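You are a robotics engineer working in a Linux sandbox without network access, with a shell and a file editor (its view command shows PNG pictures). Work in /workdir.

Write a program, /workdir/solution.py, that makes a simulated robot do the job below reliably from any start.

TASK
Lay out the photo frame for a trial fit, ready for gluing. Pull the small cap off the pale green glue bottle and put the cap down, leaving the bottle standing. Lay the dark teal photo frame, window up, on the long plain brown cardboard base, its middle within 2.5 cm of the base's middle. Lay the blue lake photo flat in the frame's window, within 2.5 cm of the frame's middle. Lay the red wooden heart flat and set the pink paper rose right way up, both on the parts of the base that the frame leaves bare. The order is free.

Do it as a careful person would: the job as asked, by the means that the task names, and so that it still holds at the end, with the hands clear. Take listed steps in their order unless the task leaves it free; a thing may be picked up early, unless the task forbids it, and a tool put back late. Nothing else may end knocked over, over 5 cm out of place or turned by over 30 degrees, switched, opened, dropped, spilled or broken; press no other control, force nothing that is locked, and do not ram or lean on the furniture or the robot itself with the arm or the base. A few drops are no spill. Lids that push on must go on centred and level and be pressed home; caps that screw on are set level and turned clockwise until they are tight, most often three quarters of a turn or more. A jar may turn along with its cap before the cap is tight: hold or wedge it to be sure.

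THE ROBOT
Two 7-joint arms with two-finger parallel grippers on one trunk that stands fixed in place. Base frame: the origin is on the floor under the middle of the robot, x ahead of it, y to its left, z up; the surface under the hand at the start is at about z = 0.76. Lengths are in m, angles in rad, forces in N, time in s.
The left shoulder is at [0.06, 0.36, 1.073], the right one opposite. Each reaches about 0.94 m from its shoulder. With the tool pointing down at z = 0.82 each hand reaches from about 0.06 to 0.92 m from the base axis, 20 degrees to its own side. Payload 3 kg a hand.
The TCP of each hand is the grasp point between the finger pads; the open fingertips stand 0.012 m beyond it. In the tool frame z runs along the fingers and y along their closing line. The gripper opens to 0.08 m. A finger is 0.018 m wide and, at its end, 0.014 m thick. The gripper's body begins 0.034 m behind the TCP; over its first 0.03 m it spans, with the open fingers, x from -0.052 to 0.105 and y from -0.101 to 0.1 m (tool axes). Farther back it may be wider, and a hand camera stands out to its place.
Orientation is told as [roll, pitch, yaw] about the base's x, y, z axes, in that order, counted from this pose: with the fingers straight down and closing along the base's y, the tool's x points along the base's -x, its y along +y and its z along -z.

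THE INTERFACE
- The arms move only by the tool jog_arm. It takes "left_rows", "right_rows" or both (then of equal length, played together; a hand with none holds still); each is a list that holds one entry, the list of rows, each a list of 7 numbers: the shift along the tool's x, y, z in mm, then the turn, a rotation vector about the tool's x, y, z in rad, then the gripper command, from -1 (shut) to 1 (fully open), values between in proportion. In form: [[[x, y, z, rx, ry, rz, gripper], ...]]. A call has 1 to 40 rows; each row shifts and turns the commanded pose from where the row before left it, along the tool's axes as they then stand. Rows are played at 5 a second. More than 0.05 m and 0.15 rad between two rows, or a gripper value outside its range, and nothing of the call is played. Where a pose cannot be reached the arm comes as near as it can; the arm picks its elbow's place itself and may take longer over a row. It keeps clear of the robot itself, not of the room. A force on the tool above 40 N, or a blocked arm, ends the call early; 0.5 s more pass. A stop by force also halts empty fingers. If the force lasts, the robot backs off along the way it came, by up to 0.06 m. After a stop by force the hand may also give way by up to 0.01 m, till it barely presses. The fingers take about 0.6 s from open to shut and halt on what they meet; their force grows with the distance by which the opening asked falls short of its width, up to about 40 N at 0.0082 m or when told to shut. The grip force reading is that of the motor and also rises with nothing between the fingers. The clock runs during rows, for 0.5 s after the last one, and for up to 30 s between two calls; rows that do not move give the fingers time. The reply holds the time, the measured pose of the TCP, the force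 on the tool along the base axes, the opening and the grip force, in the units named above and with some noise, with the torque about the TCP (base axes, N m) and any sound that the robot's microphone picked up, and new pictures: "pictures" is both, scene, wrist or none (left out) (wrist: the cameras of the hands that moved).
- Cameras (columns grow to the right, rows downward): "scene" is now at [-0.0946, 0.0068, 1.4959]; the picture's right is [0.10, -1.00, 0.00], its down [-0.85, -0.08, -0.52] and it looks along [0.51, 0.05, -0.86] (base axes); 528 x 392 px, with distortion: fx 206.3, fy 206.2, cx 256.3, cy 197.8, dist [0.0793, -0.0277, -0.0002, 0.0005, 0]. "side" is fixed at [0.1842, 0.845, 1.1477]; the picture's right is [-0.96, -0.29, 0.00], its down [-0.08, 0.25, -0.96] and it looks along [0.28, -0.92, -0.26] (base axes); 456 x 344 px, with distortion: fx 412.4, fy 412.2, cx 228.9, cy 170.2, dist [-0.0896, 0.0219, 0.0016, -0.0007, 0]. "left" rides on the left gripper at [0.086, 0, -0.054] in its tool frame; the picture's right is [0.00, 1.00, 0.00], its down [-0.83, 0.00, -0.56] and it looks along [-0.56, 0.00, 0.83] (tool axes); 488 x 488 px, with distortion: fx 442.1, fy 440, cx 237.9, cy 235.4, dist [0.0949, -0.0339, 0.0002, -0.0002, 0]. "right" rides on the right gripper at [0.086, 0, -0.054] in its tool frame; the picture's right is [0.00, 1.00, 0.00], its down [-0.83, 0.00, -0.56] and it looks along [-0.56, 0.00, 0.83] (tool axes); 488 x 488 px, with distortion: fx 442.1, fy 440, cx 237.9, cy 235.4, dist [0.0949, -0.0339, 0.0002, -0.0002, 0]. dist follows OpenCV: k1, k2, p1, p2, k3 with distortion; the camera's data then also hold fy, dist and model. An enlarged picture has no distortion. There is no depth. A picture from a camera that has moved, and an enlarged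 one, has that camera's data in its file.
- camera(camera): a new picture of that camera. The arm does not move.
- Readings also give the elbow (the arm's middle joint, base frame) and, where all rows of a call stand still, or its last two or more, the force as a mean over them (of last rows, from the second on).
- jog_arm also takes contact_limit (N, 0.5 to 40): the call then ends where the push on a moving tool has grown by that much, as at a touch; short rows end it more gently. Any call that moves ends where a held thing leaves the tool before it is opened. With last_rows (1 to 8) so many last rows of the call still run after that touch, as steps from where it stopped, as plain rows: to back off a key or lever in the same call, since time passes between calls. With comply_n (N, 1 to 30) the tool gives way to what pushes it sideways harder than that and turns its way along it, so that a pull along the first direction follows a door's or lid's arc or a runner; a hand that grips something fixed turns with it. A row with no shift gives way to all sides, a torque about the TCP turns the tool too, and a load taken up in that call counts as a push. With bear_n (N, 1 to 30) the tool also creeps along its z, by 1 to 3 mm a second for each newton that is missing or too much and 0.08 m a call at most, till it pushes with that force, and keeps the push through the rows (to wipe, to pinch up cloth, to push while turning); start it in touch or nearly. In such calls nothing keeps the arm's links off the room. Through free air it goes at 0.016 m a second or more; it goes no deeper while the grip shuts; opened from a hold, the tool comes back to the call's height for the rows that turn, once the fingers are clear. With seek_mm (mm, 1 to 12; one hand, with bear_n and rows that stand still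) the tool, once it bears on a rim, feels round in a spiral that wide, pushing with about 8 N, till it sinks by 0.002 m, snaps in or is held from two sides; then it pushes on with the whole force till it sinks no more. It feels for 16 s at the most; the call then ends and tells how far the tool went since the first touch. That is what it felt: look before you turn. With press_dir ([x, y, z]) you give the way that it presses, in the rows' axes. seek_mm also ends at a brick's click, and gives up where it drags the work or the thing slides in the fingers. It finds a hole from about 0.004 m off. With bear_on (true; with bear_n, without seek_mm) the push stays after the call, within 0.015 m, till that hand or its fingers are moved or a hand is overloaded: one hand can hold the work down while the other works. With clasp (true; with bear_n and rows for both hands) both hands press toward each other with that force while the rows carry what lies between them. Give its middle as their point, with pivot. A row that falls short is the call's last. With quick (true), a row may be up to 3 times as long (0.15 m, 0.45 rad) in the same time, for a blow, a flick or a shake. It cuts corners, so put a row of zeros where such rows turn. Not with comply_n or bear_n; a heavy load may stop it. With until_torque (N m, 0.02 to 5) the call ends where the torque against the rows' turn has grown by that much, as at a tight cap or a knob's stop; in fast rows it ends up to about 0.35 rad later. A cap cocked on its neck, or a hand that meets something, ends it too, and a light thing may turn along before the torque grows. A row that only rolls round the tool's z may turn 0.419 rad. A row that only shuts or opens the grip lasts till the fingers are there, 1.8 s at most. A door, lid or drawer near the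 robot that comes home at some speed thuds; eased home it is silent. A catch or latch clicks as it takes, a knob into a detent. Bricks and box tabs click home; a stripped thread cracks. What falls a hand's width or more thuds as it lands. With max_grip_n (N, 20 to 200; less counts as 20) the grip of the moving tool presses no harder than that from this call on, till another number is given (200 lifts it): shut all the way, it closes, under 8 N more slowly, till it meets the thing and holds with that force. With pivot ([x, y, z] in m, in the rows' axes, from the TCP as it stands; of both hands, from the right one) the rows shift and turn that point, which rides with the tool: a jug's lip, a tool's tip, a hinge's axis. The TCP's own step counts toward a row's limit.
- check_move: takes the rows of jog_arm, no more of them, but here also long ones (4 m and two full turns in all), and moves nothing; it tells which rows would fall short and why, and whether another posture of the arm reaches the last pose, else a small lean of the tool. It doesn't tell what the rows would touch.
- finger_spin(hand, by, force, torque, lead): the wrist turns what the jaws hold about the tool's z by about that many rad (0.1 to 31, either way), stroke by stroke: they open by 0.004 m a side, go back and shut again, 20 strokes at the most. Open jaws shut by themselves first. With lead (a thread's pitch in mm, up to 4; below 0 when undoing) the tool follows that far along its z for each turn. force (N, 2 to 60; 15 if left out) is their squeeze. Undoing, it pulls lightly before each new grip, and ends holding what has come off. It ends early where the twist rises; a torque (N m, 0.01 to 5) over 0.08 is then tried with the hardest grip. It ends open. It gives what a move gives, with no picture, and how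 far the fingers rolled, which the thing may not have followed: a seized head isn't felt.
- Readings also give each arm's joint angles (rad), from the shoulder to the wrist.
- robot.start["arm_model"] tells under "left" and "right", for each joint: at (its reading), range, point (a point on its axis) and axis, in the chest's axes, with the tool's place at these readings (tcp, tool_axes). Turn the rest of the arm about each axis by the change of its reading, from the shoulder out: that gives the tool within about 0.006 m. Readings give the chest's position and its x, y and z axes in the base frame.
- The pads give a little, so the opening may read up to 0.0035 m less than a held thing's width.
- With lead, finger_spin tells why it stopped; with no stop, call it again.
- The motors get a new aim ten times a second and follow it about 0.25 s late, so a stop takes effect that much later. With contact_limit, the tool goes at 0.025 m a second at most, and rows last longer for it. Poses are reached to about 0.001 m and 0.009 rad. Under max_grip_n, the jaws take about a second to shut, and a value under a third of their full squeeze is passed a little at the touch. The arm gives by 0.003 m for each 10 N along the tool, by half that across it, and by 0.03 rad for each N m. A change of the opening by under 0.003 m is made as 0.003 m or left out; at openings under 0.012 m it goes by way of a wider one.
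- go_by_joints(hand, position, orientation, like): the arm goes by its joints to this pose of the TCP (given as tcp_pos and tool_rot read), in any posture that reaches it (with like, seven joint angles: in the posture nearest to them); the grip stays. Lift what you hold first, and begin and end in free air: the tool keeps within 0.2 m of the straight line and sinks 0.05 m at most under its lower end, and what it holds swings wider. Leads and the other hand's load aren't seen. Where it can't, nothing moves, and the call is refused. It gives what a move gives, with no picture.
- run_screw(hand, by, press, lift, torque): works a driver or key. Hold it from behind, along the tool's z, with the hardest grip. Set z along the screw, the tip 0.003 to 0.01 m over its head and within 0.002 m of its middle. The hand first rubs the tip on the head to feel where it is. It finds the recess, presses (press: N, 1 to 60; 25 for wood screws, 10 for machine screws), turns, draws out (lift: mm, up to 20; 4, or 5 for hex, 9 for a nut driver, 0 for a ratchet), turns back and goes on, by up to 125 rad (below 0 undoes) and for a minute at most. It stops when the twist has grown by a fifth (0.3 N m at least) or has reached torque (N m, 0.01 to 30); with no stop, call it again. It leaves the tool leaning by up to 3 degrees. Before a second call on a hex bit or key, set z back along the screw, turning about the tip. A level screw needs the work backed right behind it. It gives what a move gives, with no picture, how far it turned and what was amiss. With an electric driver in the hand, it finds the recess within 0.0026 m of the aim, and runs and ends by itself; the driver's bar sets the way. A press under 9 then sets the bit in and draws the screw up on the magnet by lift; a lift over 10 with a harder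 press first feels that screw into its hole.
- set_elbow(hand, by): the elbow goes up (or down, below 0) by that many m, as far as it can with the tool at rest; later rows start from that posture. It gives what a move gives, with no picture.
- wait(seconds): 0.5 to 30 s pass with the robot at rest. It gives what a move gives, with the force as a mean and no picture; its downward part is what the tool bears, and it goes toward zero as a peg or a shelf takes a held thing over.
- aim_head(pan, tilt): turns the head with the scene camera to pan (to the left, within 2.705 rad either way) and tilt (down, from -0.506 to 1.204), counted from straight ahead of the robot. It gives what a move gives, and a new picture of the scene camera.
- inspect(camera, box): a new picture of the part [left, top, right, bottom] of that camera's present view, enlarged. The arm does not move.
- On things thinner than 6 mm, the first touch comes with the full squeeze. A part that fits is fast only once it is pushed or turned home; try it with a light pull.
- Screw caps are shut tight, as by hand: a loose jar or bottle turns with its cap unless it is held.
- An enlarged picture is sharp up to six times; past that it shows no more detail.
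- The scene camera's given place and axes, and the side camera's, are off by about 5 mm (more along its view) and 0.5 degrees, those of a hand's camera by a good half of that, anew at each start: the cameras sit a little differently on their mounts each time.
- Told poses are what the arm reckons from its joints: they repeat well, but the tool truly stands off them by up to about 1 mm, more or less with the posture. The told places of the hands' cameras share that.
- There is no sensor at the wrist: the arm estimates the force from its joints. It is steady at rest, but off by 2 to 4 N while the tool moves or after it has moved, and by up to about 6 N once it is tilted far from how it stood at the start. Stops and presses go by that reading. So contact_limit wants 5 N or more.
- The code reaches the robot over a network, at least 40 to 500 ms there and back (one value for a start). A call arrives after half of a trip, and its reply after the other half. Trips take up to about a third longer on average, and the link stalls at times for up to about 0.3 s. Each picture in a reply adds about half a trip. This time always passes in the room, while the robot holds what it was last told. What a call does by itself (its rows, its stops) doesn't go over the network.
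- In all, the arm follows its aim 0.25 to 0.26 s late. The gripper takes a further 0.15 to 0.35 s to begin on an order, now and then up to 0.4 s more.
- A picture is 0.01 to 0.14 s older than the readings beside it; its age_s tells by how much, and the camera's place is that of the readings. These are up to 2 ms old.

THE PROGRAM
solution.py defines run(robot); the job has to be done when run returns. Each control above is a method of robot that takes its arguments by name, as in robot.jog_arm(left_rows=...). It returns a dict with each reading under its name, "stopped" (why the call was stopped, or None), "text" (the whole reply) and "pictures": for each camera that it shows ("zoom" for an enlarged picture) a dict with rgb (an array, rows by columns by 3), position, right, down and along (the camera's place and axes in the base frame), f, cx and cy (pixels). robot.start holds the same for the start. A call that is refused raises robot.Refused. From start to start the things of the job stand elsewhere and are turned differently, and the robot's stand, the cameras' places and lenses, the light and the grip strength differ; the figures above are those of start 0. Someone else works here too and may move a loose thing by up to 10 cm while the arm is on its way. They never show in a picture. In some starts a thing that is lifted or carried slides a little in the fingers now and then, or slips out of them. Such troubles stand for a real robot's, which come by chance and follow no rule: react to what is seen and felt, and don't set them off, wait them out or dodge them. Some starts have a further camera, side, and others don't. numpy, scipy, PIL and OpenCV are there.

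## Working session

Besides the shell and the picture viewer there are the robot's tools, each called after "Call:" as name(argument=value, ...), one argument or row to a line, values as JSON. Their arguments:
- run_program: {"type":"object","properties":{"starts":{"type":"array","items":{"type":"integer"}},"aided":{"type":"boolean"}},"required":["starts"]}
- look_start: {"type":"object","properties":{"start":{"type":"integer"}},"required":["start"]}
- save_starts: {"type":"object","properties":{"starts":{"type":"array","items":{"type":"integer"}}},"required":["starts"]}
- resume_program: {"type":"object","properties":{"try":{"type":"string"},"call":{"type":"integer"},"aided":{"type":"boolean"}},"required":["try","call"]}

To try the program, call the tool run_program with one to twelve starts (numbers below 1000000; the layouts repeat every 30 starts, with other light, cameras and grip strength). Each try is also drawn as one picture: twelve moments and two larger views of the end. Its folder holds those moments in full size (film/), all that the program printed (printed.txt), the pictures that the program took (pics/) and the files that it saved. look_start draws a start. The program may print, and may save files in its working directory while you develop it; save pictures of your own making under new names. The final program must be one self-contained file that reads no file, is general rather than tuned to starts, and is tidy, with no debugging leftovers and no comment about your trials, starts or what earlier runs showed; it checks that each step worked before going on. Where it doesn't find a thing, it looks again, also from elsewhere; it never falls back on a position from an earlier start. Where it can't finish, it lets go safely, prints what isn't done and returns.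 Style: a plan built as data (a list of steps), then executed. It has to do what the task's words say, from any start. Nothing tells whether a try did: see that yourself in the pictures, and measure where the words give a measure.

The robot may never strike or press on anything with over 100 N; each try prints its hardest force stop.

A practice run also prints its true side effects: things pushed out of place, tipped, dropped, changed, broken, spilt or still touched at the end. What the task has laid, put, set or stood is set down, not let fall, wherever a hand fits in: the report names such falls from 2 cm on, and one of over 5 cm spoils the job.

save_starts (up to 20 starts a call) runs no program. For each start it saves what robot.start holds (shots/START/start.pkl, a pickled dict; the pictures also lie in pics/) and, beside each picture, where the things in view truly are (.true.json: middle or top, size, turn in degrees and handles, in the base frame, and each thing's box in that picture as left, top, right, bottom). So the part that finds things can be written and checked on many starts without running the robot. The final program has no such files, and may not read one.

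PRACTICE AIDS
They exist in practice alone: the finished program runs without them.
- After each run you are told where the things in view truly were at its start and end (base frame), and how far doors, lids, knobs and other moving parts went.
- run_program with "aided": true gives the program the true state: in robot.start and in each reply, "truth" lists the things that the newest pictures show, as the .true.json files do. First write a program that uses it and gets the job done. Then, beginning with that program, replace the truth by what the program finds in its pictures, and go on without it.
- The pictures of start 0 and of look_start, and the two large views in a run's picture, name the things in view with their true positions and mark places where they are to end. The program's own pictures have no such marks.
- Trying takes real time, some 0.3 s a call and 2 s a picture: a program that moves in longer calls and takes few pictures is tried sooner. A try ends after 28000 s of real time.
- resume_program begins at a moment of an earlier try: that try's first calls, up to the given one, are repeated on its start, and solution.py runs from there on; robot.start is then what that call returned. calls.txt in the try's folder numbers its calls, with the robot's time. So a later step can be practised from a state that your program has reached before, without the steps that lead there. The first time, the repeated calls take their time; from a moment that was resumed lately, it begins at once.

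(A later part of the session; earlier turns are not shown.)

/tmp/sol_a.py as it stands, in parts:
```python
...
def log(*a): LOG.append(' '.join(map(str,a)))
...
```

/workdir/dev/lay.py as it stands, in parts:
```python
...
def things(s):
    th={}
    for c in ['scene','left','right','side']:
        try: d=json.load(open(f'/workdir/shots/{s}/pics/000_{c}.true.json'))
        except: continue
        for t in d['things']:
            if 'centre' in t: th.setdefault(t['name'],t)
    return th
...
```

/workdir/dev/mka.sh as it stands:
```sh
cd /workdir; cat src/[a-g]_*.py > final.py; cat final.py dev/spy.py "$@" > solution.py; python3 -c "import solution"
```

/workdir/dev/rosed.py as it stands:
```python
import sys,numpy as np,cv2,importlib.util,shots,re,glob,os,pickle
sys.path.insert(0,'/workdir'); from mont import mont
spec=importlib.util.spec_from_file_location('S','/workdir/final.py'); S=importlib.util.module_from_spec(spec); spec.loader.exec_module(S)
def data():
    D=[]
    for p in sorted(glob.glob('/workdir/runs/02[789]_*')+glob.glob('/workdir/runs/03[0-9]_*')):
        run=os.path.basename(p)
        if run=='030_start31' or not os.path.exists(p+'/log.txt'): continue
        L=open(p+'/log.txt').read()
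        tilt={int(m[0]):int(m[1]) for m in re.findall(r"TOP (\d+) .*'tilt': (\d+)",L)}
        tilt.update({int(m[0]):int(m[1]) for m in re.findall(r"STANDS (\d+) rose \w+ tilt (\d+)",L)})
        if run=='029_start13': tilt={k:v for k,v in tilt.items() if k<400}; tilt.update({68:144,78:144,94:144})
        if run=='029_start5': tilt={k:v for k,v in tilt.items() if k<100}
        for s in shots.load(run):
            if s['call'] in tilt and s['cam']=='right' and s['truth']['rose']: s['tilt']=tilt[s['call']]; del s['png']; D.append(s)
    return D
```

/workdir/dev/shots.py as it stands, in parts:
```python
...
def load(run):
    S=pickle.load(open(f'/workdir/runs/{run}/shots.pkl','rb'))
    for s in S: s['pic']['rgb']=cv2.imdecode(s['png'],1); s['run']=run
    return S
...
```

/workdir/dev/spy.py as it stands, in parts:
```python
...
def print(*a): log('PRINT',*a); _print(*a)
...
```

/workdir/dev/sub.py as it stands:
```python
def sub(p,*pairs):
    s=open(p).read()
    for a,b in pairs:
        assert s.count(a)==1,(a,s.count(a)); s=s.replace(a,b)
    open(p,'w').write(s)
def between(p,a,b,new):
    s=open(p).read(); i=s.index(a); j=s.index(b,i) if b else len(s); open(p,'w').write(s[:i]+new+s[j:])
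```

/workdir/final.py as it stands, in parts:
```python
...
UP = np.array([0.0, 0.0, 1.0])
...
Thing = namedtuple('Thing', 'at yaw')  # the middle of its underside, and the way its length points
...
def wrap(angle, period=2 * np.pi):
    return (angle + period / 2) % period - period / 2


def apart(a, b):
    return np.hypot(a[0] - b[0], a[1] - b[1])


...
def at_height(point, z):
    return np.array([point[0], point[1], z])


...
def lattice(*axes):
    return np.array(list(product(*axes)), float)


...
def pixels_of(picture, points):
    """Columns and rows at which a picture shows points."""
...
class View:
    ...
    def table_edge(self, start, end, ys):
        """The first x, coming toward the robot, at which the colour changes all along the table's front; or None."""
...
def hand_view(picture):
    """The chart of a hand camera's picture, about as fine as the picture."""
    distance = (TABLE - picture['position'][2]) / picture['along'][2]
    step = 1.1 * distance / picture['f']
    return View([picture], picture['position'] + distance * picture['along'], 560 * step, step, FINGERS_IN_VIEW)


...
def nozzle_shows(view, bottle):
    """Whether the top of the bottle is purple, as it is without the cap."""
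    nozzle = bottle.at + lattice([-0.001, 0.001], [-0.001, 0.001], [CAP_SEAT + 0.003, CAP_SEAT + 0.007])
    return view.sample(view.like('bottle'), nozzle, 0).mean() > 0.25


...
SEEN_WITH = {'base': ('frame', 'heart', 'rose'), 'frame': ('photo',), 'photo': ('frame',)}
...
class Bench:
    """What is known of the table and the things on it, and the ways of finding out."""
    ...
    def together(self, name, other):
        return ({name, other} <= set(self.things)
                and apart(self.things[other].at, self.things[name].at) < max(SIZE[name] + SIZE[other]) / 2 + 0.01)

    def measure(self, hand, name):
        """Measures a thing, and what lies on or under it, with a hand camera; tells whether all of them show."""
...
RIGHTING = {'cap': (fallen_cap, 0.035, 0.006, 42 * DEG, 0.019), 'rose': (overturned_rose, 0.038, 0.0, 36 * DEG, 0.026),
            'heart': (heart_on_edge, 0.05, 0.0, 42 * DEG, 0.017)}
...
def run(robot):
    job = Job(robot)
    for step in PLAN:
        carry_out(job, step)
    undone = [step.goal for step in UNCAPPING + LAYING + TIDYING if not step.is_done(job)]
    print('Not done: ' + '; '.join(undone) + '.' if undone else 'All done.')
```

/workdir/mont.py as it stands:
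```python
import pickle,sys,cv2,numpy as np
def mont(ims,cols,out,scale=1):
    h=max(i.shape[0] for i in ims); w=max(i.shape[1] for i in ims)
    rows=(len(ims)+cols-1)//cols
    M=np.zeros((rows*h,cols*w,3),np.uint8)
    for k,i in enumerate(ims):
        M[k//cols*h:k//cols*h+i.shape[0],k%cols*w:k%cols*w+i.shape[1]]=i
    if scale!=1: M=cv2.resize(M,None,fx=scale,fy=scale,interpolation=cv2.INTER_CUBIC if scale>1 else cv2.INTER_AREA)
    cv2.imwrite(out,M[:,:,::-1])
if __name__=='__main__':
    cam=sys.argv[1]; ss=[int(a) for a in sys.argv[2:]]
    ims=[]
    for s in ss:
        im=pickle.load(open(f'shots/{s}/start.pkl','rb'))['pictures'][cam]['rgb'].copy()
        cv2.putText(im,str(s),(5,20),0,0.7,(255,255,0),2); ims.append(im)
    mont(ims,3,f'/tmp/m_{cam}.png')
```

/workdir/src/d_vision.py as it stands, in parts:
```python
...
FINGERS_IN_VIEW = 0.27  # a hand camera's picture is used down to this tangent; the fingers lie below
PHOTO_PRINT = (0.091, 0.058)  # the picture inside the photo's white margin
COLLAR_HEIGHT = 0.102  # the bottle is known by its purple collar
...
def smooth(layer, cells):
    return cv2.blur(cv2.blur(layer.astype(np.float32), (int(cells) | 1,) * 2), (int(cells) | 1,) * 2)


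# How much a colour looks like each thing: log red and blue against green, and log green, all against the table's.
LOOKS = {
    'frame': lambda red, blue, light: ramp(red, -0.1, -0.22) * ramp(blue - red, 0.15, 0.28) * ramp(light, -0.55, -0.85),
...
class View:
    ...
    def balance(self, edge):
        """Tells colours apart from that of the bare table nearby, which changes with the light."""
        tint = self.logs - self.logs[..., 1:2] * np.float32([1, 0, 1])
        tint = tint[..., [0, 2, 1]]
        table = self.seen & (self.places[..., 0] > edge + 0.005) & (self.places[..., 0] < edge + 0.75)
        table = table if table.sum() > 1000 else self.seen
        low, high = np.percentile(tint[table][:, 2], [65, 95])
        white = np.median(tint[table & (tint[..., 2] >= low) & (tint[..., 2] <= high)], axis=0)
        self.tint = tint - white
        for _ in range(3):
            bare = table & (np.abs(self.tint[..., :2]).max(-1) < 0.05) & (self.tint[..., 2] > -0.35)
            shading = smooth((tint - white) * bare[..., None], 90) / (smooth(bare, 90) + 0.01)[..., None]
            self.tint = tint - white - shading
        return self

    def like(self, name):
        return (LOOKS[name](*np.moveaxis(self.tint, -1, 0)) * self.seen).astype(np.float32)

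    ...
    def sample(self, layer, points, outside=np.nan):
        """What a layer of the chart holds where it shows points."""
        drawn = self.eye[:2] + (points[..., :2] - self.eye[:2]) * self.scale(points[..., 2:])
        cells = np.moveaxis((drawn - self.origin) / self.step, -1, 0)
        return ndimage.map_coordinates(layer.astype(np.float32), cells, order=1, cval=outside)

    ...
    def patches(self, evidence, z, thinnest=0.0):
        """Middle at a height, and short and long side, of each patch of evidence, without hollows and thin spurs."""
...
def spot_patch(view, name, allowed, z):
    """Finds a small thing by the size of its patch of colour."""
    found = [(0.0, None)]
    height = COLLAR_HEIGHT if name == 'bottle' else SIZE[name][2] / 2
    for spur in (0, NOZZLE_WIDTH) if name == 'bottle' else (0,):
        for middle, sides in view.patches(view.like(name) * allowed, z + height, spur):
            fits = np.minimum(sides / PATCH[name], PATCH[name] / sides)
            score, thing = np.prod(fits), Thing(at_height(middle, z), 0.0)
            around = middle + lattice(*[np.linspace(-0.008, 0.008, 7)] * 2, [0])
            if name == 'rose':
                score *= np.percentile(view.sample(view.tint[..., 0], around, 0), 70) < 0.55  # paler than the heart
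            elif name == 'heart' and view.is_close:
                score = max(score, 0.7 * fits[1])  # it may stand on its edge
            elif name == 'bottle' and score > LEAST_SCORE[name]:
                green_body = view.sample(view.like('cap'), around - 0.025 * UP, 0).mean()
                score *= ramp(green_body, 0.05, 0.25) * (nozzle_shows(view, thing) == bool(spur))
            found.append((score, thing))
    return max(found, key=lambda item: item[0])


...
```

```bash
cd /workdir && for f in v1 v2 v3 surv2 stats; do echo "== $f"; cat dev/$f.py | head -50; done; ls runs/*/shots.pkl | wc -l; ls runs/*/shots.pkl | cut -c6-8 | sort | uniq -c | tr '\n' ' '
```

```text
== v1
import glob,os,time
exec(open('/workdir/src/a_head.py').read()); exec(open('/workdir/src/d_vision.py').read())
import shots,sys
sys.path.insert(0,'/workdir'); from mont import mont
np.set_printoptions(precision=2,suppress=True,linewidth=170)
def arr(p): return {k:(np.array(v) if isinstance(v,list) else v) for k,v in p.items() if v is not None}
def err(n,t,T): return '%5.1f %5.1f %5.1f'%(*(1000*(t.at-T.at)[:2]), wrap(t.yaw-T.yaw,2*np.pi if n=='heart' else np.pi)/DEG*(n not in('rose','bottle')))
runs=[os.path.basename(r) for r in sorted(glob.glob('/workdir/runs/01[12]_*'))]
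if __name__=='__main__':
  for run in runs:
    S=shots.load(run); z=[arr(s['pic']) for s in S if s['cam']=='zoom'][:2]
    T={k:Thing(*v) for k,v in [s for s in S if s['cam']=='zoom'][0]['truth'].items() if v}; edge=T['photo'][0][0]-0.38
    if sys.argv[1]=='scene':
        t=time.time(); v=View(z,[0.7,0],1.25,0.002).balance(edge); o=run
        for n in('frame','base','photo','heart','rose','bottle'):
            sc,th=spot(v,n,(v.places[...,0]>edge)&(v.places[...,1]<0.45),TABLE,[]); o+=f' | {sc:.2f} {err(n,th,T[n])}'
        print(o,round(time.time()-t,1)); continue
    for s in S:
        n=s['tag']
        if n!=sys.argv[1]: continue
        T={k:Thing(*v) for k,v in s['truth'].items() if v}
        t=time.time(); v=hand_view(arr(s['pic'])).balance(edge)
        sc,th=spot(v,n,v.seen,T[n].at[2],[box_of('frame',T['frame'])] if n=='base' else [])
        r=th and refine(v,n,th)
        if not r: print(run,s['call'],'none'); continue
        o=f"{run[:3]}/{run[9:]:2} {s['call']:3} {s['cam'][0]} {sc:.2f} {err(n,th,T[n])} -> {err(n,r,T[n])}"
        if hasattr(v,'sides'): o+=f" {v.sides} {np.round(1000*v.fit[3:],1)}"
        if n=='frame': w=find_window(v,r); l=to_local(r,w.at)*np.sign(np.cos(r.yaw-T[n].yaw)); o+=f" W {np.round(1000*l[:2],1)} {(w.yaw-r.yaw)/DEG:.1f} {v.sides} {np.round(1000*v.fit[3:],1)}"
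        print(o,round(time.time()-t,1))
== v2
from v1 import *
ims=[]
for run in runs:
    for s in shots.load(run):
        if s['tag'] in('heart','rose','bottle') and run in ('012_start1','012_start17','012_start19'):
            n=s['tag']; T=Thing(*s['truth'][n]); v=hand_view(arr(s['pic'])).balance(0.3)
            g=lattice(np.linspace(.03,-.03,150),np.linspace(.03,-.03,150),[COLLAR_HEIGHT if n=='bottle' else SIZE[n][2]/2]).reshape(150,150,3)+T.at
            ims.append(np.dstack([np.exp(v.sample(v.logs[...,k],g,0))-8 for k in range(3)]).clip(0,255).astype(np.uint8))
            ims.append((255*np.dstack([v.sample(v.like(k),g,0) for k in('collar' if n=='bottle' else n,'glue','collar')])).astype(np.uint8))
mont(ims,8,'/tmp/m.png',1.3)
== v3
from v1 import *
import lay
for run in runs:
    S=shots.load(run); z=[arr(s['pic']) for s in S if s['cam']=='zoom'][:2]
    edge=round([s for s in S if s['cam']=='zoom'][0]['truth']['photo'][0][0]/0.05)*.05-0.38
    v=View(z,[0.7,0],1.25,0.002); e=v.table_edge(0.6,0.1,np.linspace(-.3,.3,61)); print(run,edge,e and round(e-edge,4),np.round(v.change[::4][int((0.6-edge)/.004)-9:][:18],2))
    for s in S:
        if s['tag']=='edge':
            v=hand_view(arr(s['pic'])); e=v.table_edge(edge+.04,edge-.04,0.02+np.linspace(-.09,.09,61)); print('    wrist',e and round(e-edge,4),np.round(v.change[::6][13:27],2), v.change[:100].max().round(3))
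o=[]
for s in range(40):
    edge=round(lay.things(s)['lake photo']['centre'][0]/.05)*.05-.38 if 'lake photo' in lay.things(s) else np.nan
    v=View([lay.start(s)['pictures']['scene']],[0.7,0],1.25,0.004); e=v.table_edge(0.6,0.1,np.linspace(-.25,.25,61)); o.append(e and round(1000*(e-edge),0))
print(np.array(o,float))
== surv2
import sys,glob,pickle,cv2,numpy as np,importlib.util
spec=importlib.util.spec_from_file_location('S','/workdir/final.py'); S=importlib.util.module_from_spec(spec); spec.loader.exec_module(S)
import shots
runs=sorted(p.split('/')[-2] for p in glob.glob('/workdir/runs/*/shots.pkl'))
seen=set()
for run in runs[::-1]:
    st=run.split('start')[1]
    if st in seen: continue
    try: sh=[s for s in shots.load(run) if s['cam']=='zoom'][:4]
    except Exception as e: continue
    if len(sh)<4 or not sh[0].get('truth') or not sh[-1]['truth'].get('rose'): continue
    seen.add(st)
    view=S.View([s['pic'] for s in sh],[0.7,0],1.25,0.002); edge=view.table_edge(0.6,0.14,np.linspace(-.3,.3,61)); view.balance(edge)
    out=[]
    for name in('heart','rose','bottle'):
        T=sh[-1]['truth'][name][0]; P=view.at_level(S.TABLE+S.SIZE[name][2])
        ok=view.seen&(P[...,0]>edge-0.02)&(P[...,0]<1.05)&(P[...,1]<0.48)
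        near=np.linalg.norm((P-T)[...,:2],axis=-1)<0.05
        a=S.spot(view,name,ok&near,S.TABLE); b=S.spot(view,name,ok&~near,S.TABLE)
        out.append(f'{name} {a[0]:.2f}'+(f' FALSE {b[0]:.2f} {np.round(b[1].at[:2],2)}' if b[0]>0.3 else ''))
    print(run,round(edge,2),*out)
== stats
import glob,os
exec(open('/workdir/src/a_head.py').read())
from xlib import project
import lay, shots
NAMES={'bottle':'glue bottle','frame':'photo frame','base':'cardboard base','photo':'lake photo','heart':'wooden heart','rose':'rolled paper rose'}
def arr(p): return {k:(np.array(v) if isinstance(v,list) else v) for k,v in p.items()}
def feats(p):
    rgb=cv2.GaussianBlur(p['rgb'].astype(np.float32),(0,0),0.8)
    L=np.log(rgb+8)
    g=lattice(np.arange(0.3,0.95,0.01),np.arange(-0.45,0.4,0.01),[0.76]); uv=project(p,g); H,W=rgb.shape[:2]
    ok=(uv[:,0]>0)&(uv[:,0]<W-1)&(uv[:,1]>0)&(uv[:,1]<H-1)&((g-p['position'])@p['along']>0.02)
    v=L[uv[ok,1].astype(int),uv[ok,0].astype(int)]
    if len(v)<30: return None
    b=v.sum(1); lo,hi=np.percentile(b,[60,90]); w=np.median(v[(b>=lo)&(b<=hi)],0)
    L=L-w; return np.dstack([L[...,0]-L[...,1],L[...,2]-L[...,1],L[...,1]]),w
def regions(T,cam):
    o={}
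    def g(n,xs,ys,z): return to_world(T[n],lattice(xs,ys,[z]))
    ls=np.linspace
    if 'frame' in T: o['frame']=g('frame',ls(-.065,.065,9),ls(-.045,.045,7),.01)
    if 'base' in T: o['base']=g('base',ls(-.05,.05,9),ls(-.03,.03,7),.01)
    if 'heart' in T: o['heart']=g('heart',ls(-.003,.004,4),ls(-.004,.004,4),.004)
    if 'rose' in T: o['rose']=g('rose',ls(-.006,.006,5),ls(-.006,.006,5),.008)
    if 'photo' in T:
        for k,(a,b) in {'sky':(.03,.04),'snow':(.012,.022),'mid':(-.008,.008),'refl':(-.025,-.012),'lake':(-.04,-.03)}.items(): o[k]=g('photo',ls(a,b,4),ls(-.022,.022,7),.001)
    if 'bottle' in T:
        b=T['bottle'].at; d=flat(bearing(cam-b)); n=np.cross(UP,d)
        for k,z,r in(('collar',.102,.011),('label',.045,.0195),('body',.074,.0195)): o[k]=np.array([b+UP*(z+dz)+r*(d*np.cos(a)+n*np.sin(a)) for a in ls(-.6,.6,5) for dz in(-.002,0,.002)])
    return o
R={}
for run in sorted(glob.glob('/workdir/runs/01[12]_*')):
    for s in shots.load(os.path.basename(run)):
        p=arr(s['pic'])
        if s['cam']=='scene' or s['tag'] not in('survey','frame','base','heart','rose','photo','bottle'): continue
        T={k:Thing(*v) for k,v in s['truth'].items() if v and (k==s['tag'] or s['cam']=='zoom') and v[0][2]<0.765 and k!='cap'}
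        if s['tag']=='base' and s['call']>62: continue
        if s['tag']=='bottle' and s['cam']=='right': continue
        f=feats(p)
        if f is None: continue
        F,w=f; H,W=F.shape[:2]
        if s['tag']!='survey' and s['tag']!='base' or s['cam']=='zoom' or 1:
          for k,P in regions(T,p['position']).items():
            uv=project(p,P)
            if s['cam']=='zoom' and k in('heart','rose','collar','body','label','snow','sky','mid','refl','lake'): continue
            if (uv>0).all() and (uv<[W-1,H-1]).all(): R.setdefault(k,[]).append(np.median(F[uv[:,1].astype(int),uv[:,0].astype(int)],0))
        R.setdefault('white',[]).append([w[0]-w[1],w[2]-w[1],w[1]])
for s in range(40):
    st=lay.start(s); th=lay.things(s)
    T={k:Thing(at_height(th[n]['centre'],TABLE),(th[n].get('yaw',-83)+90)*DEG) for k,n in NAMES.items() if n in th}
    for c in('left','right'):
204
      1 011       6 012       6 014      12 015      12 020       2 021      12 022       6 023       4 024      12 025      12 026       3 027       3 028       4 029      12 030       4 031       3 032      12 033       8 034      10 035      12 036      12 037       3 038       6 039       1 040       1 041       1 042      12 043      12 044 
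```

```bash
cd /workdir && python - <<'E'
import cv2,numpy as np,json,glob,sys
import final as F
np.set_printoptions(precision=2,suppress=True,linewidth=170)
def pic(run,n):
    p=json.load(open(f'runs/{run}/pics/{n}.json')); p={k:(np.array(v) if isinstance(v,list) else v) for k,v in p.items()}
    p['rgb']=cv2.imread(f'runs/{run}/pics/{n}.png')[...,::-1].copy(); return p
pts={'frame':[0.482+0.045,-0.029,0.77],'base':[0.60,-0.178,0.77],'base2':[0.55,-0.17,0.77],'t1':[0.57,0.05,0.76],'t2':[0.57,-0.08,0.76],'t3':[0.48,0.08,0.76],'t4':[0.66,-0.13,0.76]}
for n in ['011_right','016_right','019_left','032_left','050_left','000_left','000_right','005_zoom','004_zoom']:
    p=pic('045_start404',n); im=cv2.blur(p['rgb'].astype(np.float32),(7,7)); o=n
    for k,P in pts.items():
        c,r=F.pixels_of(p,np.array(P))
        if 3<c<im.shape[1]-3 and 3<r<(360 if 'zoom' not in n else 390): o+=f' {k} {im[int(r),int(c)].round().astype(int)}'
    print(o,'finger',im[450,25].round() if 'zoom' not in n else '')
p=pic('045_start404','019_left')
print([np.bincount(p['rgb'][:350,:,k].ravel())[-14:] for k in range(3)])
print(p['rgb'][200,280:420:6])
E
python - <<'E'
import cv2,numpy as np,glob,sys
sys.path.insert(0,'/workdir')
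from mont import mont
fs=sorted(glob.glob('/workdir/runs/045_start404/pics/*_left.png'))
print(len(fs))
mont([cv2.imread(f)[...,::-1] for f in [fs[0]]+fs[5:40:3]][:12],6,'/tmp/m.png',0.5)
E
```

```text
011_right frame [24 34 36] t1 [188 174 160] t2 [186 170 155] t3 [167 154 141] finger [39. 37. 34.]
016_right frame [28 38 40] t1 [203 187 172] t2 [122 110  98] t3 [161 149 136] finger [124. 117. 113.]
019_left frame [43 58 59] base [255 217 156] base2 [254 206 148] t2 [189 172 152] t4 [255 255 252] finger [67. 61. 55.]
032_left frame [42 56 58] base [255 224 162] base2 [253 203 146] t2 [255 253 232] t4 [255 255 255] finger [70. 64. 57.]
050_left t1 [255 255 253] t4 [254 254 254] finger [43. 39. 33.]
000_left t1 [255 255 254] finger [69. 64. 59.]
000_right base [194 157 114] base2 [185 147 107] t4 [247 227 210] finger [33. 29. 26.]
005_zoom t1 [211 202 188] t3 [169 161 149] finger 
004_zoom frame [25 38 40] base [174 145 106] base2 [169 139 101] t2 [151 147 137] t4 [215 205 192] finger 
[array([  639,   594,   596,   537,   487,   535,   512,   468,   637,  1496,  5193, 14577, 27886, 86148]), array([  192,   185,   221,   226,   231,   234,   223,   235,   282,  1102,  4450, 13167, 25343, 76943]), array([  400,   477,   488,   537,   545,   613,   637,   686,   812,  1599,  4827, 12728, 23917, 69633])]
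[[144 162 175]
 [191 180 167]
 [254 254 254]
 [255 255 255]
 [255 255 254]
 [253 253 254]
 [255 255 255]
 [255 255 255]
 [254 254 250]
 [255 255 241]
 [252 246 224]
 [255 240 217]
 [247 231 207]
 [238 219 195]
 [231 213 189]
 [227 208 186]
 [228 206 185]
 [233 212 189]
 [236 216 193]
 [248 229 203]
 [254 238 211]
 [255 245 220]
 [254 245 220]
 [255 250 226]]
145
```

View /tmp/m.png

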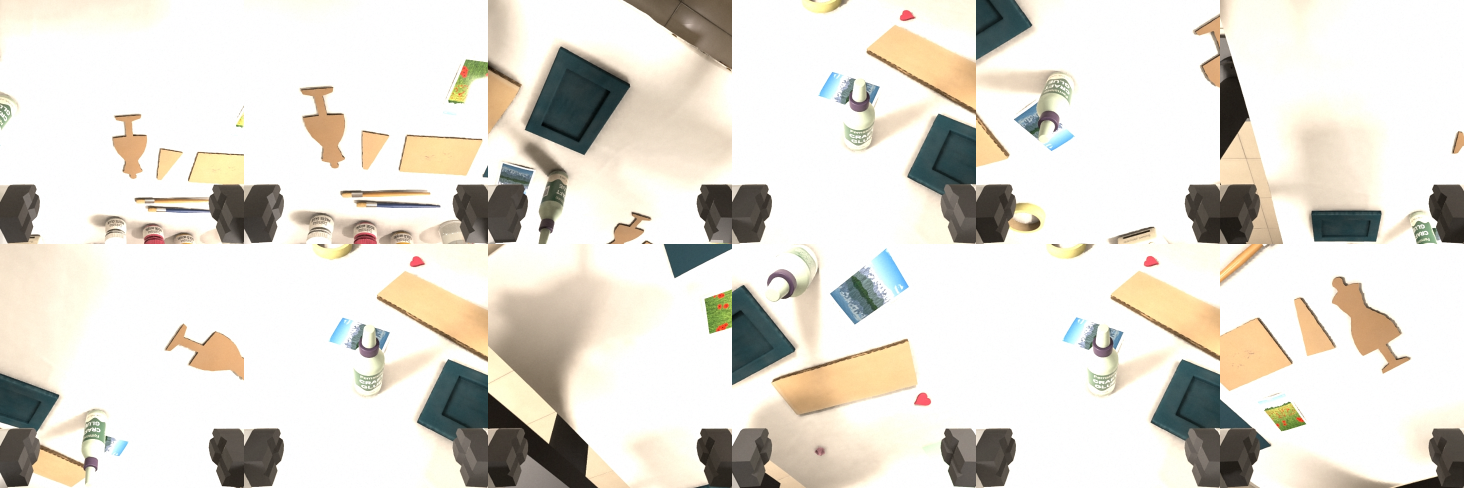

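```bash
cd /workdir && cat > dev/cast.py <<'E'
import cv2,numpy as np,json,glob,sys
np.set_printoptions(precision=3,suppress=True,linewidth=170)
rows=[];seen=set()
def hue(c): c=np.log(np.asarray(c,float)+1); return np.array([c[0]-c[1],c[2]-c[1]])
for d in sorted(glob.glob('runs/*_start*'))[::-1]:
    s=int(d.split('start')[1])
    if s in seen or len(glob.glob(f'{d}/pics/*_right.png'))<8: continue
    seen.add(s)
    for c in('left','right'):
        fs=sorted(glob.glob(f'{d}/pics/*_{c}.png'))
        if not fs or '000_' not in fs[0]: continue
        im=cv2.imread(fs[0])[...,::-1]
        fin=np.vstack([im[410:470,5:35].reshape(-1,3),im[410:470,-35:-5].reshape(-1,3)]).mean(0)
        hs=[];lv=[]
        for f in fs[1:4]+fs[-3:]:
            im=cv2.blur(cv2.imread(f)[:350,:,::-1].astype(np.float32),(5,5)).reshape(-1,3); lv.append(np.percentile(im[:,1],80))
            im=im[im.max(1)<248]
            lo,hi=np.percentile(im.min(1),[75,98]); hs.append(hue(np.median(im[(im.min(1)>=lo)&(im.min(1)<=hi)],0)))
        rows.append([s,c=='left',*hue(fin),*np.median(hs,0),fin[1],np.median(lv)])
R=np.array(rows); print(len(R))
print('table hue mean/std/min/max',R[:,4:6].mean(0),R[:,4:6].std(0),R[:,4:6].min(0),R[:,4:6].max(0))
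print('sum',(R[:,4]+R[:,5]).mean(),(R[:,4]+R[:,5]).std())
D=R[:,4:6]-R[:,2:4]; print('table-finger',D.mean(0),D.std(0),D.min(0),D.max(0))
print('level pct',np.percentile(R[:,7],[0,1,5,25,50,75,95,99,100])); print(R[np.argsort(R[:,7])[:6]]); print(R[np.argsort(-R[:,7])[:6]])
E
python dev/cast.py
```

```text
246
table hue mean/std/min/max [ 0.018 -0.071] [0.03  0.029] [-0.143 -0.159] [0.11  0.021]
sum -0.053038694780249314 0.02682300709348432
table-finger [-0.021  0.037] [0.023 0.03 ] [-0.123 -0.038] [0.034 0.172]
level pct [119.26  138.365 156.37  177.61  188.45  204.93  228.22  245.151 254.6  ]
[[ 16.      0.      0.089  -0.196   0.032  -0.092  16.685 119.26 ]
 [  2.      0.      0.029  -0.074   0.004  -0.039  23.193 133.74 ]
 [407.      0.      0.001  -0.098  -0.01   -0.048  23.153 136.52 ]
 [107.      0.      0.072  -0.142   0.018  -0.065  32.829 140.62 ]
 [ 23.      0.      0.084  -0.106   0.069  -0.09   36.589 147.84 ]
 [124.      0.      0.051  -0.126   0.036  -0.098  25.454 148.44 ]]
[[404.      1.      0.081  -0.101   0.07   -0.101  65.868 254.6  ]
 [116.      1.      0.053  -0.073   0.046  -0.093  44.68  253.884]
 [419.      1.      0.039  -0.115   0.017  -0.092  32.574 246.06 ]
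 [ 54.      1.      0.028  -0.123   0.006  -0.084  47.699 244.04 ]
 [  0.      1.     -0.025  -0.073  -0.003  -0.078  75.786 242.32 ]
 [ 33.      0.     -0.001  -0.076  -0.005  -0.051  34.363 240.14 ]]
```

```bash
cd /workdir && cat > dev/expo.py <<'E'
"""expo.py LEVELS RUNGLOB [tags]: replays measurements with other exposure and cast"""
import os; os.environ['OMP_NUM_THREADS']=os.environ['OPENBLAS_NUM_THREADS']='1'
import sys,glob,pickle,cv2,numpy as np,importlib.util,types,collections
from multiprocessing import Pool
cv2.setNumThreads(1)
def mod(path):
    spec=importlib.util.spec_from_file_location('S',path); S=importlib.util.module_from_spec(spec); spec.loader.exec_module(S); return S
S=mod('/workdir/final.py'); R=mod('/workdir/runs/045_start404/solution.py')
sys.path.insert(0,'/workdir/dev'); import shots
def aug(rgb,level,own,seed):
    g=np.random.default_rng(seed); cast=np.exp([g.normal(0.02,0.03),0,g.normal(-0.015,0.03)])
    im=np.minimum(rgb.astype(np.float32)*(level/own)*cast,255)
    return (im+g.normal(0,1.0 if level>150 else 2.0,im.shape[:2])[...,None]).round().clip(0,255).astype(np.uint8)
def bench(M,s):
    b=M.Bench.__new__(M.Bench); b.things={k:M.Thing(*v) for k,v in s['known'].items()}; b.last_places={k:v.at for k,v in b.things.items()}
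    b.presumed=set(); b.edge=s['edge']; b.window=None; b.photo_seated=False; b.tall={}
    b.left,b.right=[types.SimpleNamespace(arm=types.SimpleNamespace(shoulder=np.array([0.06,y,1.073]))) for y in(0.36,-0.36)]
    return b
def meas(M,s,rgb):
    b=bench(M,s); p={**s['pic'],'rgb':rgb}; p['position']=p['position']+s['error']; n=s['tag']
    if n=='edge': return {'edge':M.hand_view(p).table_edge(b.edge+.05,b.edge-.05,np.linspace(-.07,.11,61))},{}
    b.measure(types.SimpleNamespace(picture=lambda:p),n)
    names=[n]+[o for o in M.SEEN_WITH.get(n,()) if b.together(n,o)]
    out={k:(None if k in b.unseen else b.things[k]) for k in names}; fl={}
    if out[n]:
        if n in('frame','photo'): fl['seated']=bool(b.photo_seated)
        if n=='frame': fl['window']=b.window is not None
        if n=='bottle': fl['nozzle']=bool(M.nozzle_shows(b.view,out[n]))
        if n in M.RIGHTING and p['along'][2]<-0.99: fl['fallen']=M.RIGHTING[n][0](b.view,out[n]) is not None
    return out,fl
def work(run):
    res=[]; sh=[s for s in shots.load(run) if s['cam'] in('left','right')]
    own={c:np.median([np.percentile(s['pic']['rgb'][:350,:,1],80) for s in sh if s['cam']==c]) for c in('left','right')}
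    last=-9
    for s in sh:
        carried=s['cam']=='left' and s['tag']=='bottle' and s['pic']['position'][2]<0.93
        if (TAGS and s['tag'] not in TAGS) or own[s['cam']]>235 and LEVELS!=[0]: continue
        if s['cam']=='left' and s['tag']=='bottle':
            b=s['known'].get('bottle')
            skip=s['call']-last<=2 and s['pic']['position'][2]>0.90 and s['pic']['along'][2]>-0.7 and k>=3
            k=k+1 if s['call']-last<=3 else 1; last=s['call']
            if k>3: continue
        if s['tag'] not in S.SIZE and s['tag']!='edge': continue
        ref,rf=meas(R,s,s['pic']['rgb'])
        if ref[s['tag']] is None: continue
        for L in LEVELS:
            o,f=meas(S,s,aug(s['pic']['rgb'],L,own[s['cam']],int(run.split('start')[1])) if L else s['pic']['rgb'])
            for n,t in ref.items():
                if t is None: continue
                u=o.get(n); key=f"{s['cam'][0]} {s['tag']}"+(f'/{n}' if n!=s['tag'] else '')
                if u is None: res.append((key,L,run,s['call'],'MISS',0)); continue
                d=abs(u-t) if n=='edge' else S.apart(u.at,t.at); a=0 if n in('edge','rose','bottle','cap') else abs(S.wrap(u.yaw-t.yaw,2*np.pi if n=='heart' else np.pi))/S.DEG
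                res.append((key,L,run,s['call'],'OFF' if d>0.003 or a>(20 if n=='heart' else 2.5) else 'ok',d*1000))
            for n in rf:
                if n in f: res.append((f"{s['cam'][0]} {s['tag']}:{n}",L,run,s['call'],'ok' if f[n]==rf[n] else f'FLAG{int(f[n])}',0))
    return res
if __name__=='__main__':
    LEVELS=[int(x) for x in sys.argv[1].split(',')]; TAGS=sys.argv[3:]
    runs=sorted(p.split('/')[-2] for g in sys.argv[2].split(',') for p in glob.glob(f'/workdir/runs/{g}/shots.pkl'))
    res=sum(Pool(2).map(work,runs,1),[])
    pickle.dump(res,open('/tmp/expo.pkl','wb'))
    for key in sorted({r[0] for r in res}):
        o=f'{key:18}'
        for L in LEVELS:
            rr=[r for r in res if r[0]==key and r[1]==L]; c=collections.Counter(r[4] for r in rr)
            ds=[r[5] for r in rr if r[4]=='ok'] or [0]
            o+=f" | {L}: "+f"{' '.join(f'{k} {v}' for k,v in sorted(c.items(),reverse=True)):22} {np.percentile(ds,90):.1f}"
        print(o)
E
sed -i 's/^    last=-9/    last=-9; k=0/' dev/expo.py; time python dev/expo.py 100,260,310 '044_start30*'
```

```text
l bottle           | 100: ok 32                  0.3 | 260: ok 27 MISS 5           1.3 | 310: ok 20 MISS 12          1.3
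l bottle:nozzle    | 100: ok 32                  0.0 | 260: ok 27                  0.0 | 310: ok 20                  0.0
l cap              | 100: ok 8                   1.3 | 260: ok 7 MISS 1            1.1 | 310: ok 7 MISS 1            1.0
l cap:fallen       | 100: ok 8                   0.0 | 260: ok 7                   0.0 | 310: ok 7                   0.0
r base             | 100: ok 44                  0.4 | 260: ok 42 OFF 2            1.1 | 310: ok 34 OFF 10           1.4
r base/frame       | 100: ok 29                  0.1 | 260: ok 29                  0.3 | 310: ok 29                  0.3
r base/heart       | 100: ok 27                  0.2 | 260: ok 26 OFF 1            0.2 | 310: ok 24 OFF 3            0.3
r base/rose        | 100: ok 19                  0.1 | 260: ok 19                  0.2 | 310: ok 13 OFF 3 MISS 3     0.4
r bottle           | 100: ok 10                  0.1 | 260: ok 8 MISS 2            0.1 | 310: ok 5 MISS 5            0.8
r bottle:nozzle    | 100: ok 10                  0.0 | 260: ok 8                   0.0 | 310: ok 5                   0.0
r edge             | 100: ok 8                   0.2 | 260: ok 8                   0.1 | 310: ok 8                   0.5
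r frame            | 100: ok 53                  0.2 | 260: ok 53                  0.2 | 310: ok 53                  0.2
r frame/photo      | 100: ok 16                  0.0 | 260: ok 16                  0.1 | 310: ok 14 OFF 1 MISS 1     0.1
r frame:seated     | 100: ok 53                  0.0 | 260: ok 53                  0.0 | 310: ok 51 FLAG0 2          0.0
r frame:window     | 100: ok 53                  0.0 | 260: ok 53                  0.0 | 310: ok 53                  0.0
r heart            | 100: ok 26                  0.1 | 260: ok 26                  0.1 | 310: ok 26                  0.1
r heart:fallen     | 100: ok 17                  0.0 | 260: ok 17                  0.0 | 310: ok 17                  0.0
r photo            | 100: ok 16                  0.0 | 260: ok 15 MISS 1           0.1 | 310: ok 15 MISS 1           0.1
r photo:seated     | 100: ok 16                  0.0 | 260: ok 15                  0.0 | 310: ok 15                  0.0
r rose             | 100: ok 25                  0.1 | 260: ok 25                  0.1 | 310: ok 25                  0.6
r rose:fallen      | 100: ok 16                  0.0 | 260: ok 16                  0.0 | 310: ok 16                  0.0
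real	1m43.833s
user	2m58.767s
sys	0m23.564s
```

```bash
cd /workdir && cat dev/sub.py; grep -n "\.logs\|\.tint" src/*.py
```

```text
def sub(p,*pairs):
    s=open(p).read()
    for a,b in pairs:
        assert s.count(a)==1,(a,s.count(a)); s=s.replace(a,b)
    open(p,'w').write(s)
def between(p,a,b,new):
    s=open(p).read(); i=s.index(a); j=s.index(b,i) if b else len(s); open(p,'w').write(s[:i]+new+s[j:])
src/d_vision.py:76:        self.logs = total / np.maximum(weights, 1e-6)[..., None]
src/d_vision.py:77:        self.tint = None
src/d_vision.py:81:        tint = self.logs - self.logs[..., 1:2] * np.float32([1, 0, 1])
src/d_vision.py:87:        self.tint = tint - white
src/d_vision.py:89:            bare = table & (np.abs(self.tint[..., :2]).max(-1) < 0.05) & (self.tint[..., 2] > -0.35)
src/d_vision.py:91:            self.tint = tint - white - shading
src/d_vision.py:95:        return (LOOKS[name](*np.moveaxis(self.tint, -1, 0)) * self.seen).astype(np.float32)
src/d_vision.py:188:        colours = np.dstack([self.sample(np.where(self.seen, self.logs[..., k], np.nan), points) for k in range(3)])
src/d_vision.py:198:        odd = self.seen & (self.places[..., 0] > edge + 0.02) & (np.abs(self.tint[..., :2]).max(-1) > 0.18)
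src/d_vision.py:260:    light = view.tint[..., 2]
src/d_vision.py:299:                score *= np.percentile(view.sample(view.tint[..., 0], around, 0), 70) < 0.55  # paler than the heart
src/d_vision.py:318:    layers = [view.like(name) * known, known, view.logs[..., 0]]
src/d_vision.py:325:    return view.snap(-view.logs[..., 0], top, PHOTO_PRINT, reach=0.004, shear=shear)
src/d_vision.py:354:    return view.snap(-view.logs.mean(-1), top, WINDOW, reach=0.004)
```

```bash
cd /workdir && cp -r src src_045 && cat > /tmp/ed.py <<'E'
import sys; sys.path.insert(0,'/workdir/dev')
from sub import *
p='/workdir/src/d_vision.py'
between(p,"        tint = self.logs - self.logs[..., 1:2]","        for _ in range(3):\n            bare",'''        tint, burnt = tint_of(self.logs), self.logs > BURNT_OUT
        table = self.seen & (self.places[..., 0] > edge + 0.005) & (self.places[..., 0] < edge + 0.75)
        table = table if table.sum() > 1000 else self.seen
        grey = table & ~burnt.any(-1) & (np.abs(tint[..., :2] - TABLE_HUE).max(-1) < 0.15)
        grey = tint[grey if grey.sum() > 200 else table]
        low, high = np.percentile(grey[:, 2], [65, 95])
        white = np.median(grey[(grey[:, 2] >= low) & (grey[:, 2] <= high)], axis=0)
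        hue = np.insert(white[:2], 1, 0)  # a colour that is burnt out is taken to be as like the table's as may be
        tint = self.tint = tint_of(np.where(burnt, (self.logs - hue).max(-1, keepdims=True) + hue, self.logs)) - white
''')
sub(p,("smooth((tint - white) * bare[..., None], 90)","smooth(tint * bare[..., None], 90)"),("self.tint = tint - white - shading","self.tint = tint - shading"),
("# How much a colour looks like each thing: log red and blue against green, and log green, all against the table's.\n",
'''def tint_of(logs):
    """Log red and log blue against green, and log green."""
    return logs[..., [0, 2, 1]] - logs[..., 1:2] * np.float32([1, 1, 0])


# How much a tint, counted from the table's, looks like each thing.
'''),
("PHOTO_PRINT = (0.091","BURNT_OUT = np.log(256)  # on a chart, where a camera's colour has reached its limit\nTABLE_HUE = (0.02, -0.07)  # roughly: log red and log blue against green\nPHOTO_PRINT = (0.091"),
("green_body = view.sample(view.like('cap'), around - 0.025 * UP, 0).mean()\n","green_body = max(view.sample(view.like('cap'), around - down * UP, 0).mean() for down in (0.025, 0.05))\n"))
E
python /tmp/ed.py && sh dev/mka.sh && awk 'length>120' final.py; time python dev/expo.py 0,260,310,350 '044_start30*'
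```

```text
l bottle           | 0: ok 32                  0.0 | 260: ok 31 MISS 1           0.3 | 310: ok 26 MISS 6           0.5 | 350: ok 24 MISS 8           1.0
l bottle:nozzle    | 0: ok 32                  0.0 | 260: ok 31                  0.0 | 310: ok 26                  0.0 | 350: ok 24                  0.0
l cap              | 0: ok 8                   0.0 | 260: ok 8                   1.3 | 310: ok 7 MISS 1            1.0 | 350: ok 4 MISS 4            1.1
l cap:fallen       | 0: ok 8                   0.0 | 260: ok 8                   0.0 | 310: ok 7                   0.0 | 350: ok 4                   0.0
r base             | 0: ok 44                  0.0 | 260: ok 44                  0.4 | 310: ok 40 OFF 3 MISS 1     1.6 | 350: ok 28 OFF 2 MISS 14    2.1
r base/frame       | 0: ok 29                  0.0 | 260: ok 29                  0.1 | 310: ok 29                  0.1 | 350: ok 27 MISS 2           0.2
r base/heart       | 0: ok 27                  0.0 | 260: ok 26 OFF 1            0.1 | 310: ok 24 OFF 3            0.7 | 350: ok 21 OFF 5 MISS 1     0.6
r base/rose        | 0: ok 19                  0.0 | 260: ok 19                  0.1 | 310: ok 19                  0.3 | 350: ok 18 OFF 1            0.5
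r bottle           | 0: ok 10                  0.0 | 260: ok 10                  0.1 | 310: ok 9 MISS 1            0.1 | 350: ok 1 MISS 9            0.0
r bottle:nozzle    | 0: ok 10                  0.0 | 260: ok 10                  0.0 | 310: ok 9                   0.0 | 350: ok 1                   0.0
r edge             | 0: ok 8                   0.0 | 260: ok 8                   0.1 | 310: ok 8                   0.5 | 350: ok 8                   0.4
r frame            | 0: ok 53                  0.0 | 260: ok 53                  0.1 | 310: ok 53                  0.1 | 350: ok 53                  0.2
r frame/photo      | 0: ok 16                  0.0 | 260: ok 16                  0.1 | 310: ok 15 MISS 1           0.1 | 350: ok 14 OFF 1 MISS 1     0.1
r frame:seated     | 0: ok 53                  0.0 | 260: ok 53                  0.0 | 310: ok 52 FLAG0 1          0.0 | 350: ok 51 FLAG0 2          0.0
r frame:window     | 0: ok 53                  0.0 | 260: ok 53                  0.0 | 310: ok 53                  0.0 | 350: ok 52 FLAG0 1          0.0
r heart            | 0: ok 26                  0.0 | 260: ok 26                  0.1 | 310: ok 26                  0.1 | 350: ok 25 OFF 1            0.2
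r heart:fallen     | 0: ok 17                  0.0 | 260: ok 17                  0.0 | 310: ok 17                  0.0 | 350: ok 17                  0.0
r photo            | 0: ok 16                  0.0 | 260: ok 15 MISS 1           0.1 | 310: ok 15 MISS 1           0.1 | 350: ok 15 MISS 1           0.1
r photo:seated     | 0: ok 16                  0.0 | 260: ok 15                  0.0 | 310: ok 15                  0.0 | 350: ok 15                  0.0
r rose             | 0: ok 25                  0.0 | 260: ok 25                  0.1 | 310: ok 25                  0.4 | 350: ok 25                  0.4
r rose:fallen      | 0: ok 16                  0.0 | 260: ok 16                  0.0 | 310: ok 16                  0.0 | 350: ok 16                  0.0
real	2m47.524s
user	4m59.934s
sys	0m26.744s
```

```bash
cd /workdir && cat > dev/expov.py <<'E'
import sys; sys.argv=sys.argv
from expo import *
sys.path.insert(0,'/workdir'); from mont import mont
res=pickle.load(open('/tmp/expo.pkl','rb')); keys=sys.argv[1].split(','); Ls=[int(x) for x in sys.argv[2].split(',')]
bad=[r for r in res if r[0] in keys and r[1] in Ls and r[4]!='ok'][:int(sys.argv[3]) if len(sys.argv)>3 else 12]
ims=[]; cache={}
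for key,L,run,call,what,d in bad:
    if run not in cache: cache[run]=[s for s in shots.load(run) if s['cam'] in('left','right')]
    sh=cache[run]; s=[s for s in sh if s['call']==call][0]
    own=np.median([np.percentile(x['pic']['rgb'][:350,:,1],80) for x in sh if x['cam']==s['cam']])
    rgb=aug(s['pic']['rgb'],L,own,int(run.split('start')[1])) if L else s['pic']['rgb']; p={**s['pic'],'rgb':rgb}
    v=S.hand_view(p).balance(s['edge']); n=key[2:].split('/')[-1].split(':')[0]
    o=f'{key} {L} {run} {call} {what} {d:.1f}'
    if n=='bottle':
        for m,sd in v.patches(v.like('bottle'),S.TABLE+S.COLLAR_HEIGHT,0):
            around=m+S.lattice(*[np.linspace(-0.008,0.008,7)]*2,[0])
            if sd[1]>0.012: o+=f"\n    {m.round(3)} {sd.round(3)} green {[round(float(v.sample(v.like('cap'),around-dz*S.UP,0).mean()),2) for dz in(.0125,.025,.05,.07)]} nozzle {S.nozzle_shows(v,S.Thing(S.at_height(m,S.TABLE),0))}"
    print(o)
    im=(np.exp(v.logs)-8).clip(0,255).astype(np.uint8); ev=(255*np.dstack([v.like(n).clip(0,1),v.like('cap'),v.like(n).clip(0,1)])).astype(np.uint8)
    ims+= [im,ev]
mont(ims,6,'/tmp/m.png',0.45)
E
cd dev && python expov.py 'l bottle,r bottle' 310,260; cd ..
```

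```text
l bottle 310 044_start303 20 MISS 0.0
    [0.661 0.194 0.862] [0.026 0.036] green [0.0, 0.0, 0.0, 0.0] nozzle False
l bottle 310 044_start305 16 MISS 0.0
    [0.679 0.164 0.862] [0.022 0.025] green [0.01, 0.03, 0.08, 0.37] nozzle False
r bottle 310 044_start305 62 MISS 0.0
    [0.499 0.292 0.862] [0.021 0.022] green [0.09, 0.08, 0.08, 0.07] nozzle False
l bottle 310 044_start305 191 MISS 0.0
    [0.672 0.167 0.862] [0.022 0.036] green [0.0, 0.02, 0.05, 0.35] nozzle True
l bottle 310 044_start307 20 MISS 0.0
    [0.713 0.218 0.862] [0.024 0.036] green [0.0, 0.0, 0.02, 0.05] nozzle False
l bottle 260 044_start308 20 MISS 0.0
    [0.79  0.172 0.862] [0.026 0.038] green [0.0, 0.0, 0.0, 0.0] nozzle False
l bottle 310 044_start308 20 MISS 0.0
    [0.79  0.172 0.862] [0.026 0.037] green [0.0, 0.0, 0.0, 0.0] nozzle False
l bottle 310 044_start309 20 MISS 0.0
    [0.801 0.104 0.862] [0.024 0.033] green [0.0, 0.0, 0.06, 0.06] nozzle False
```

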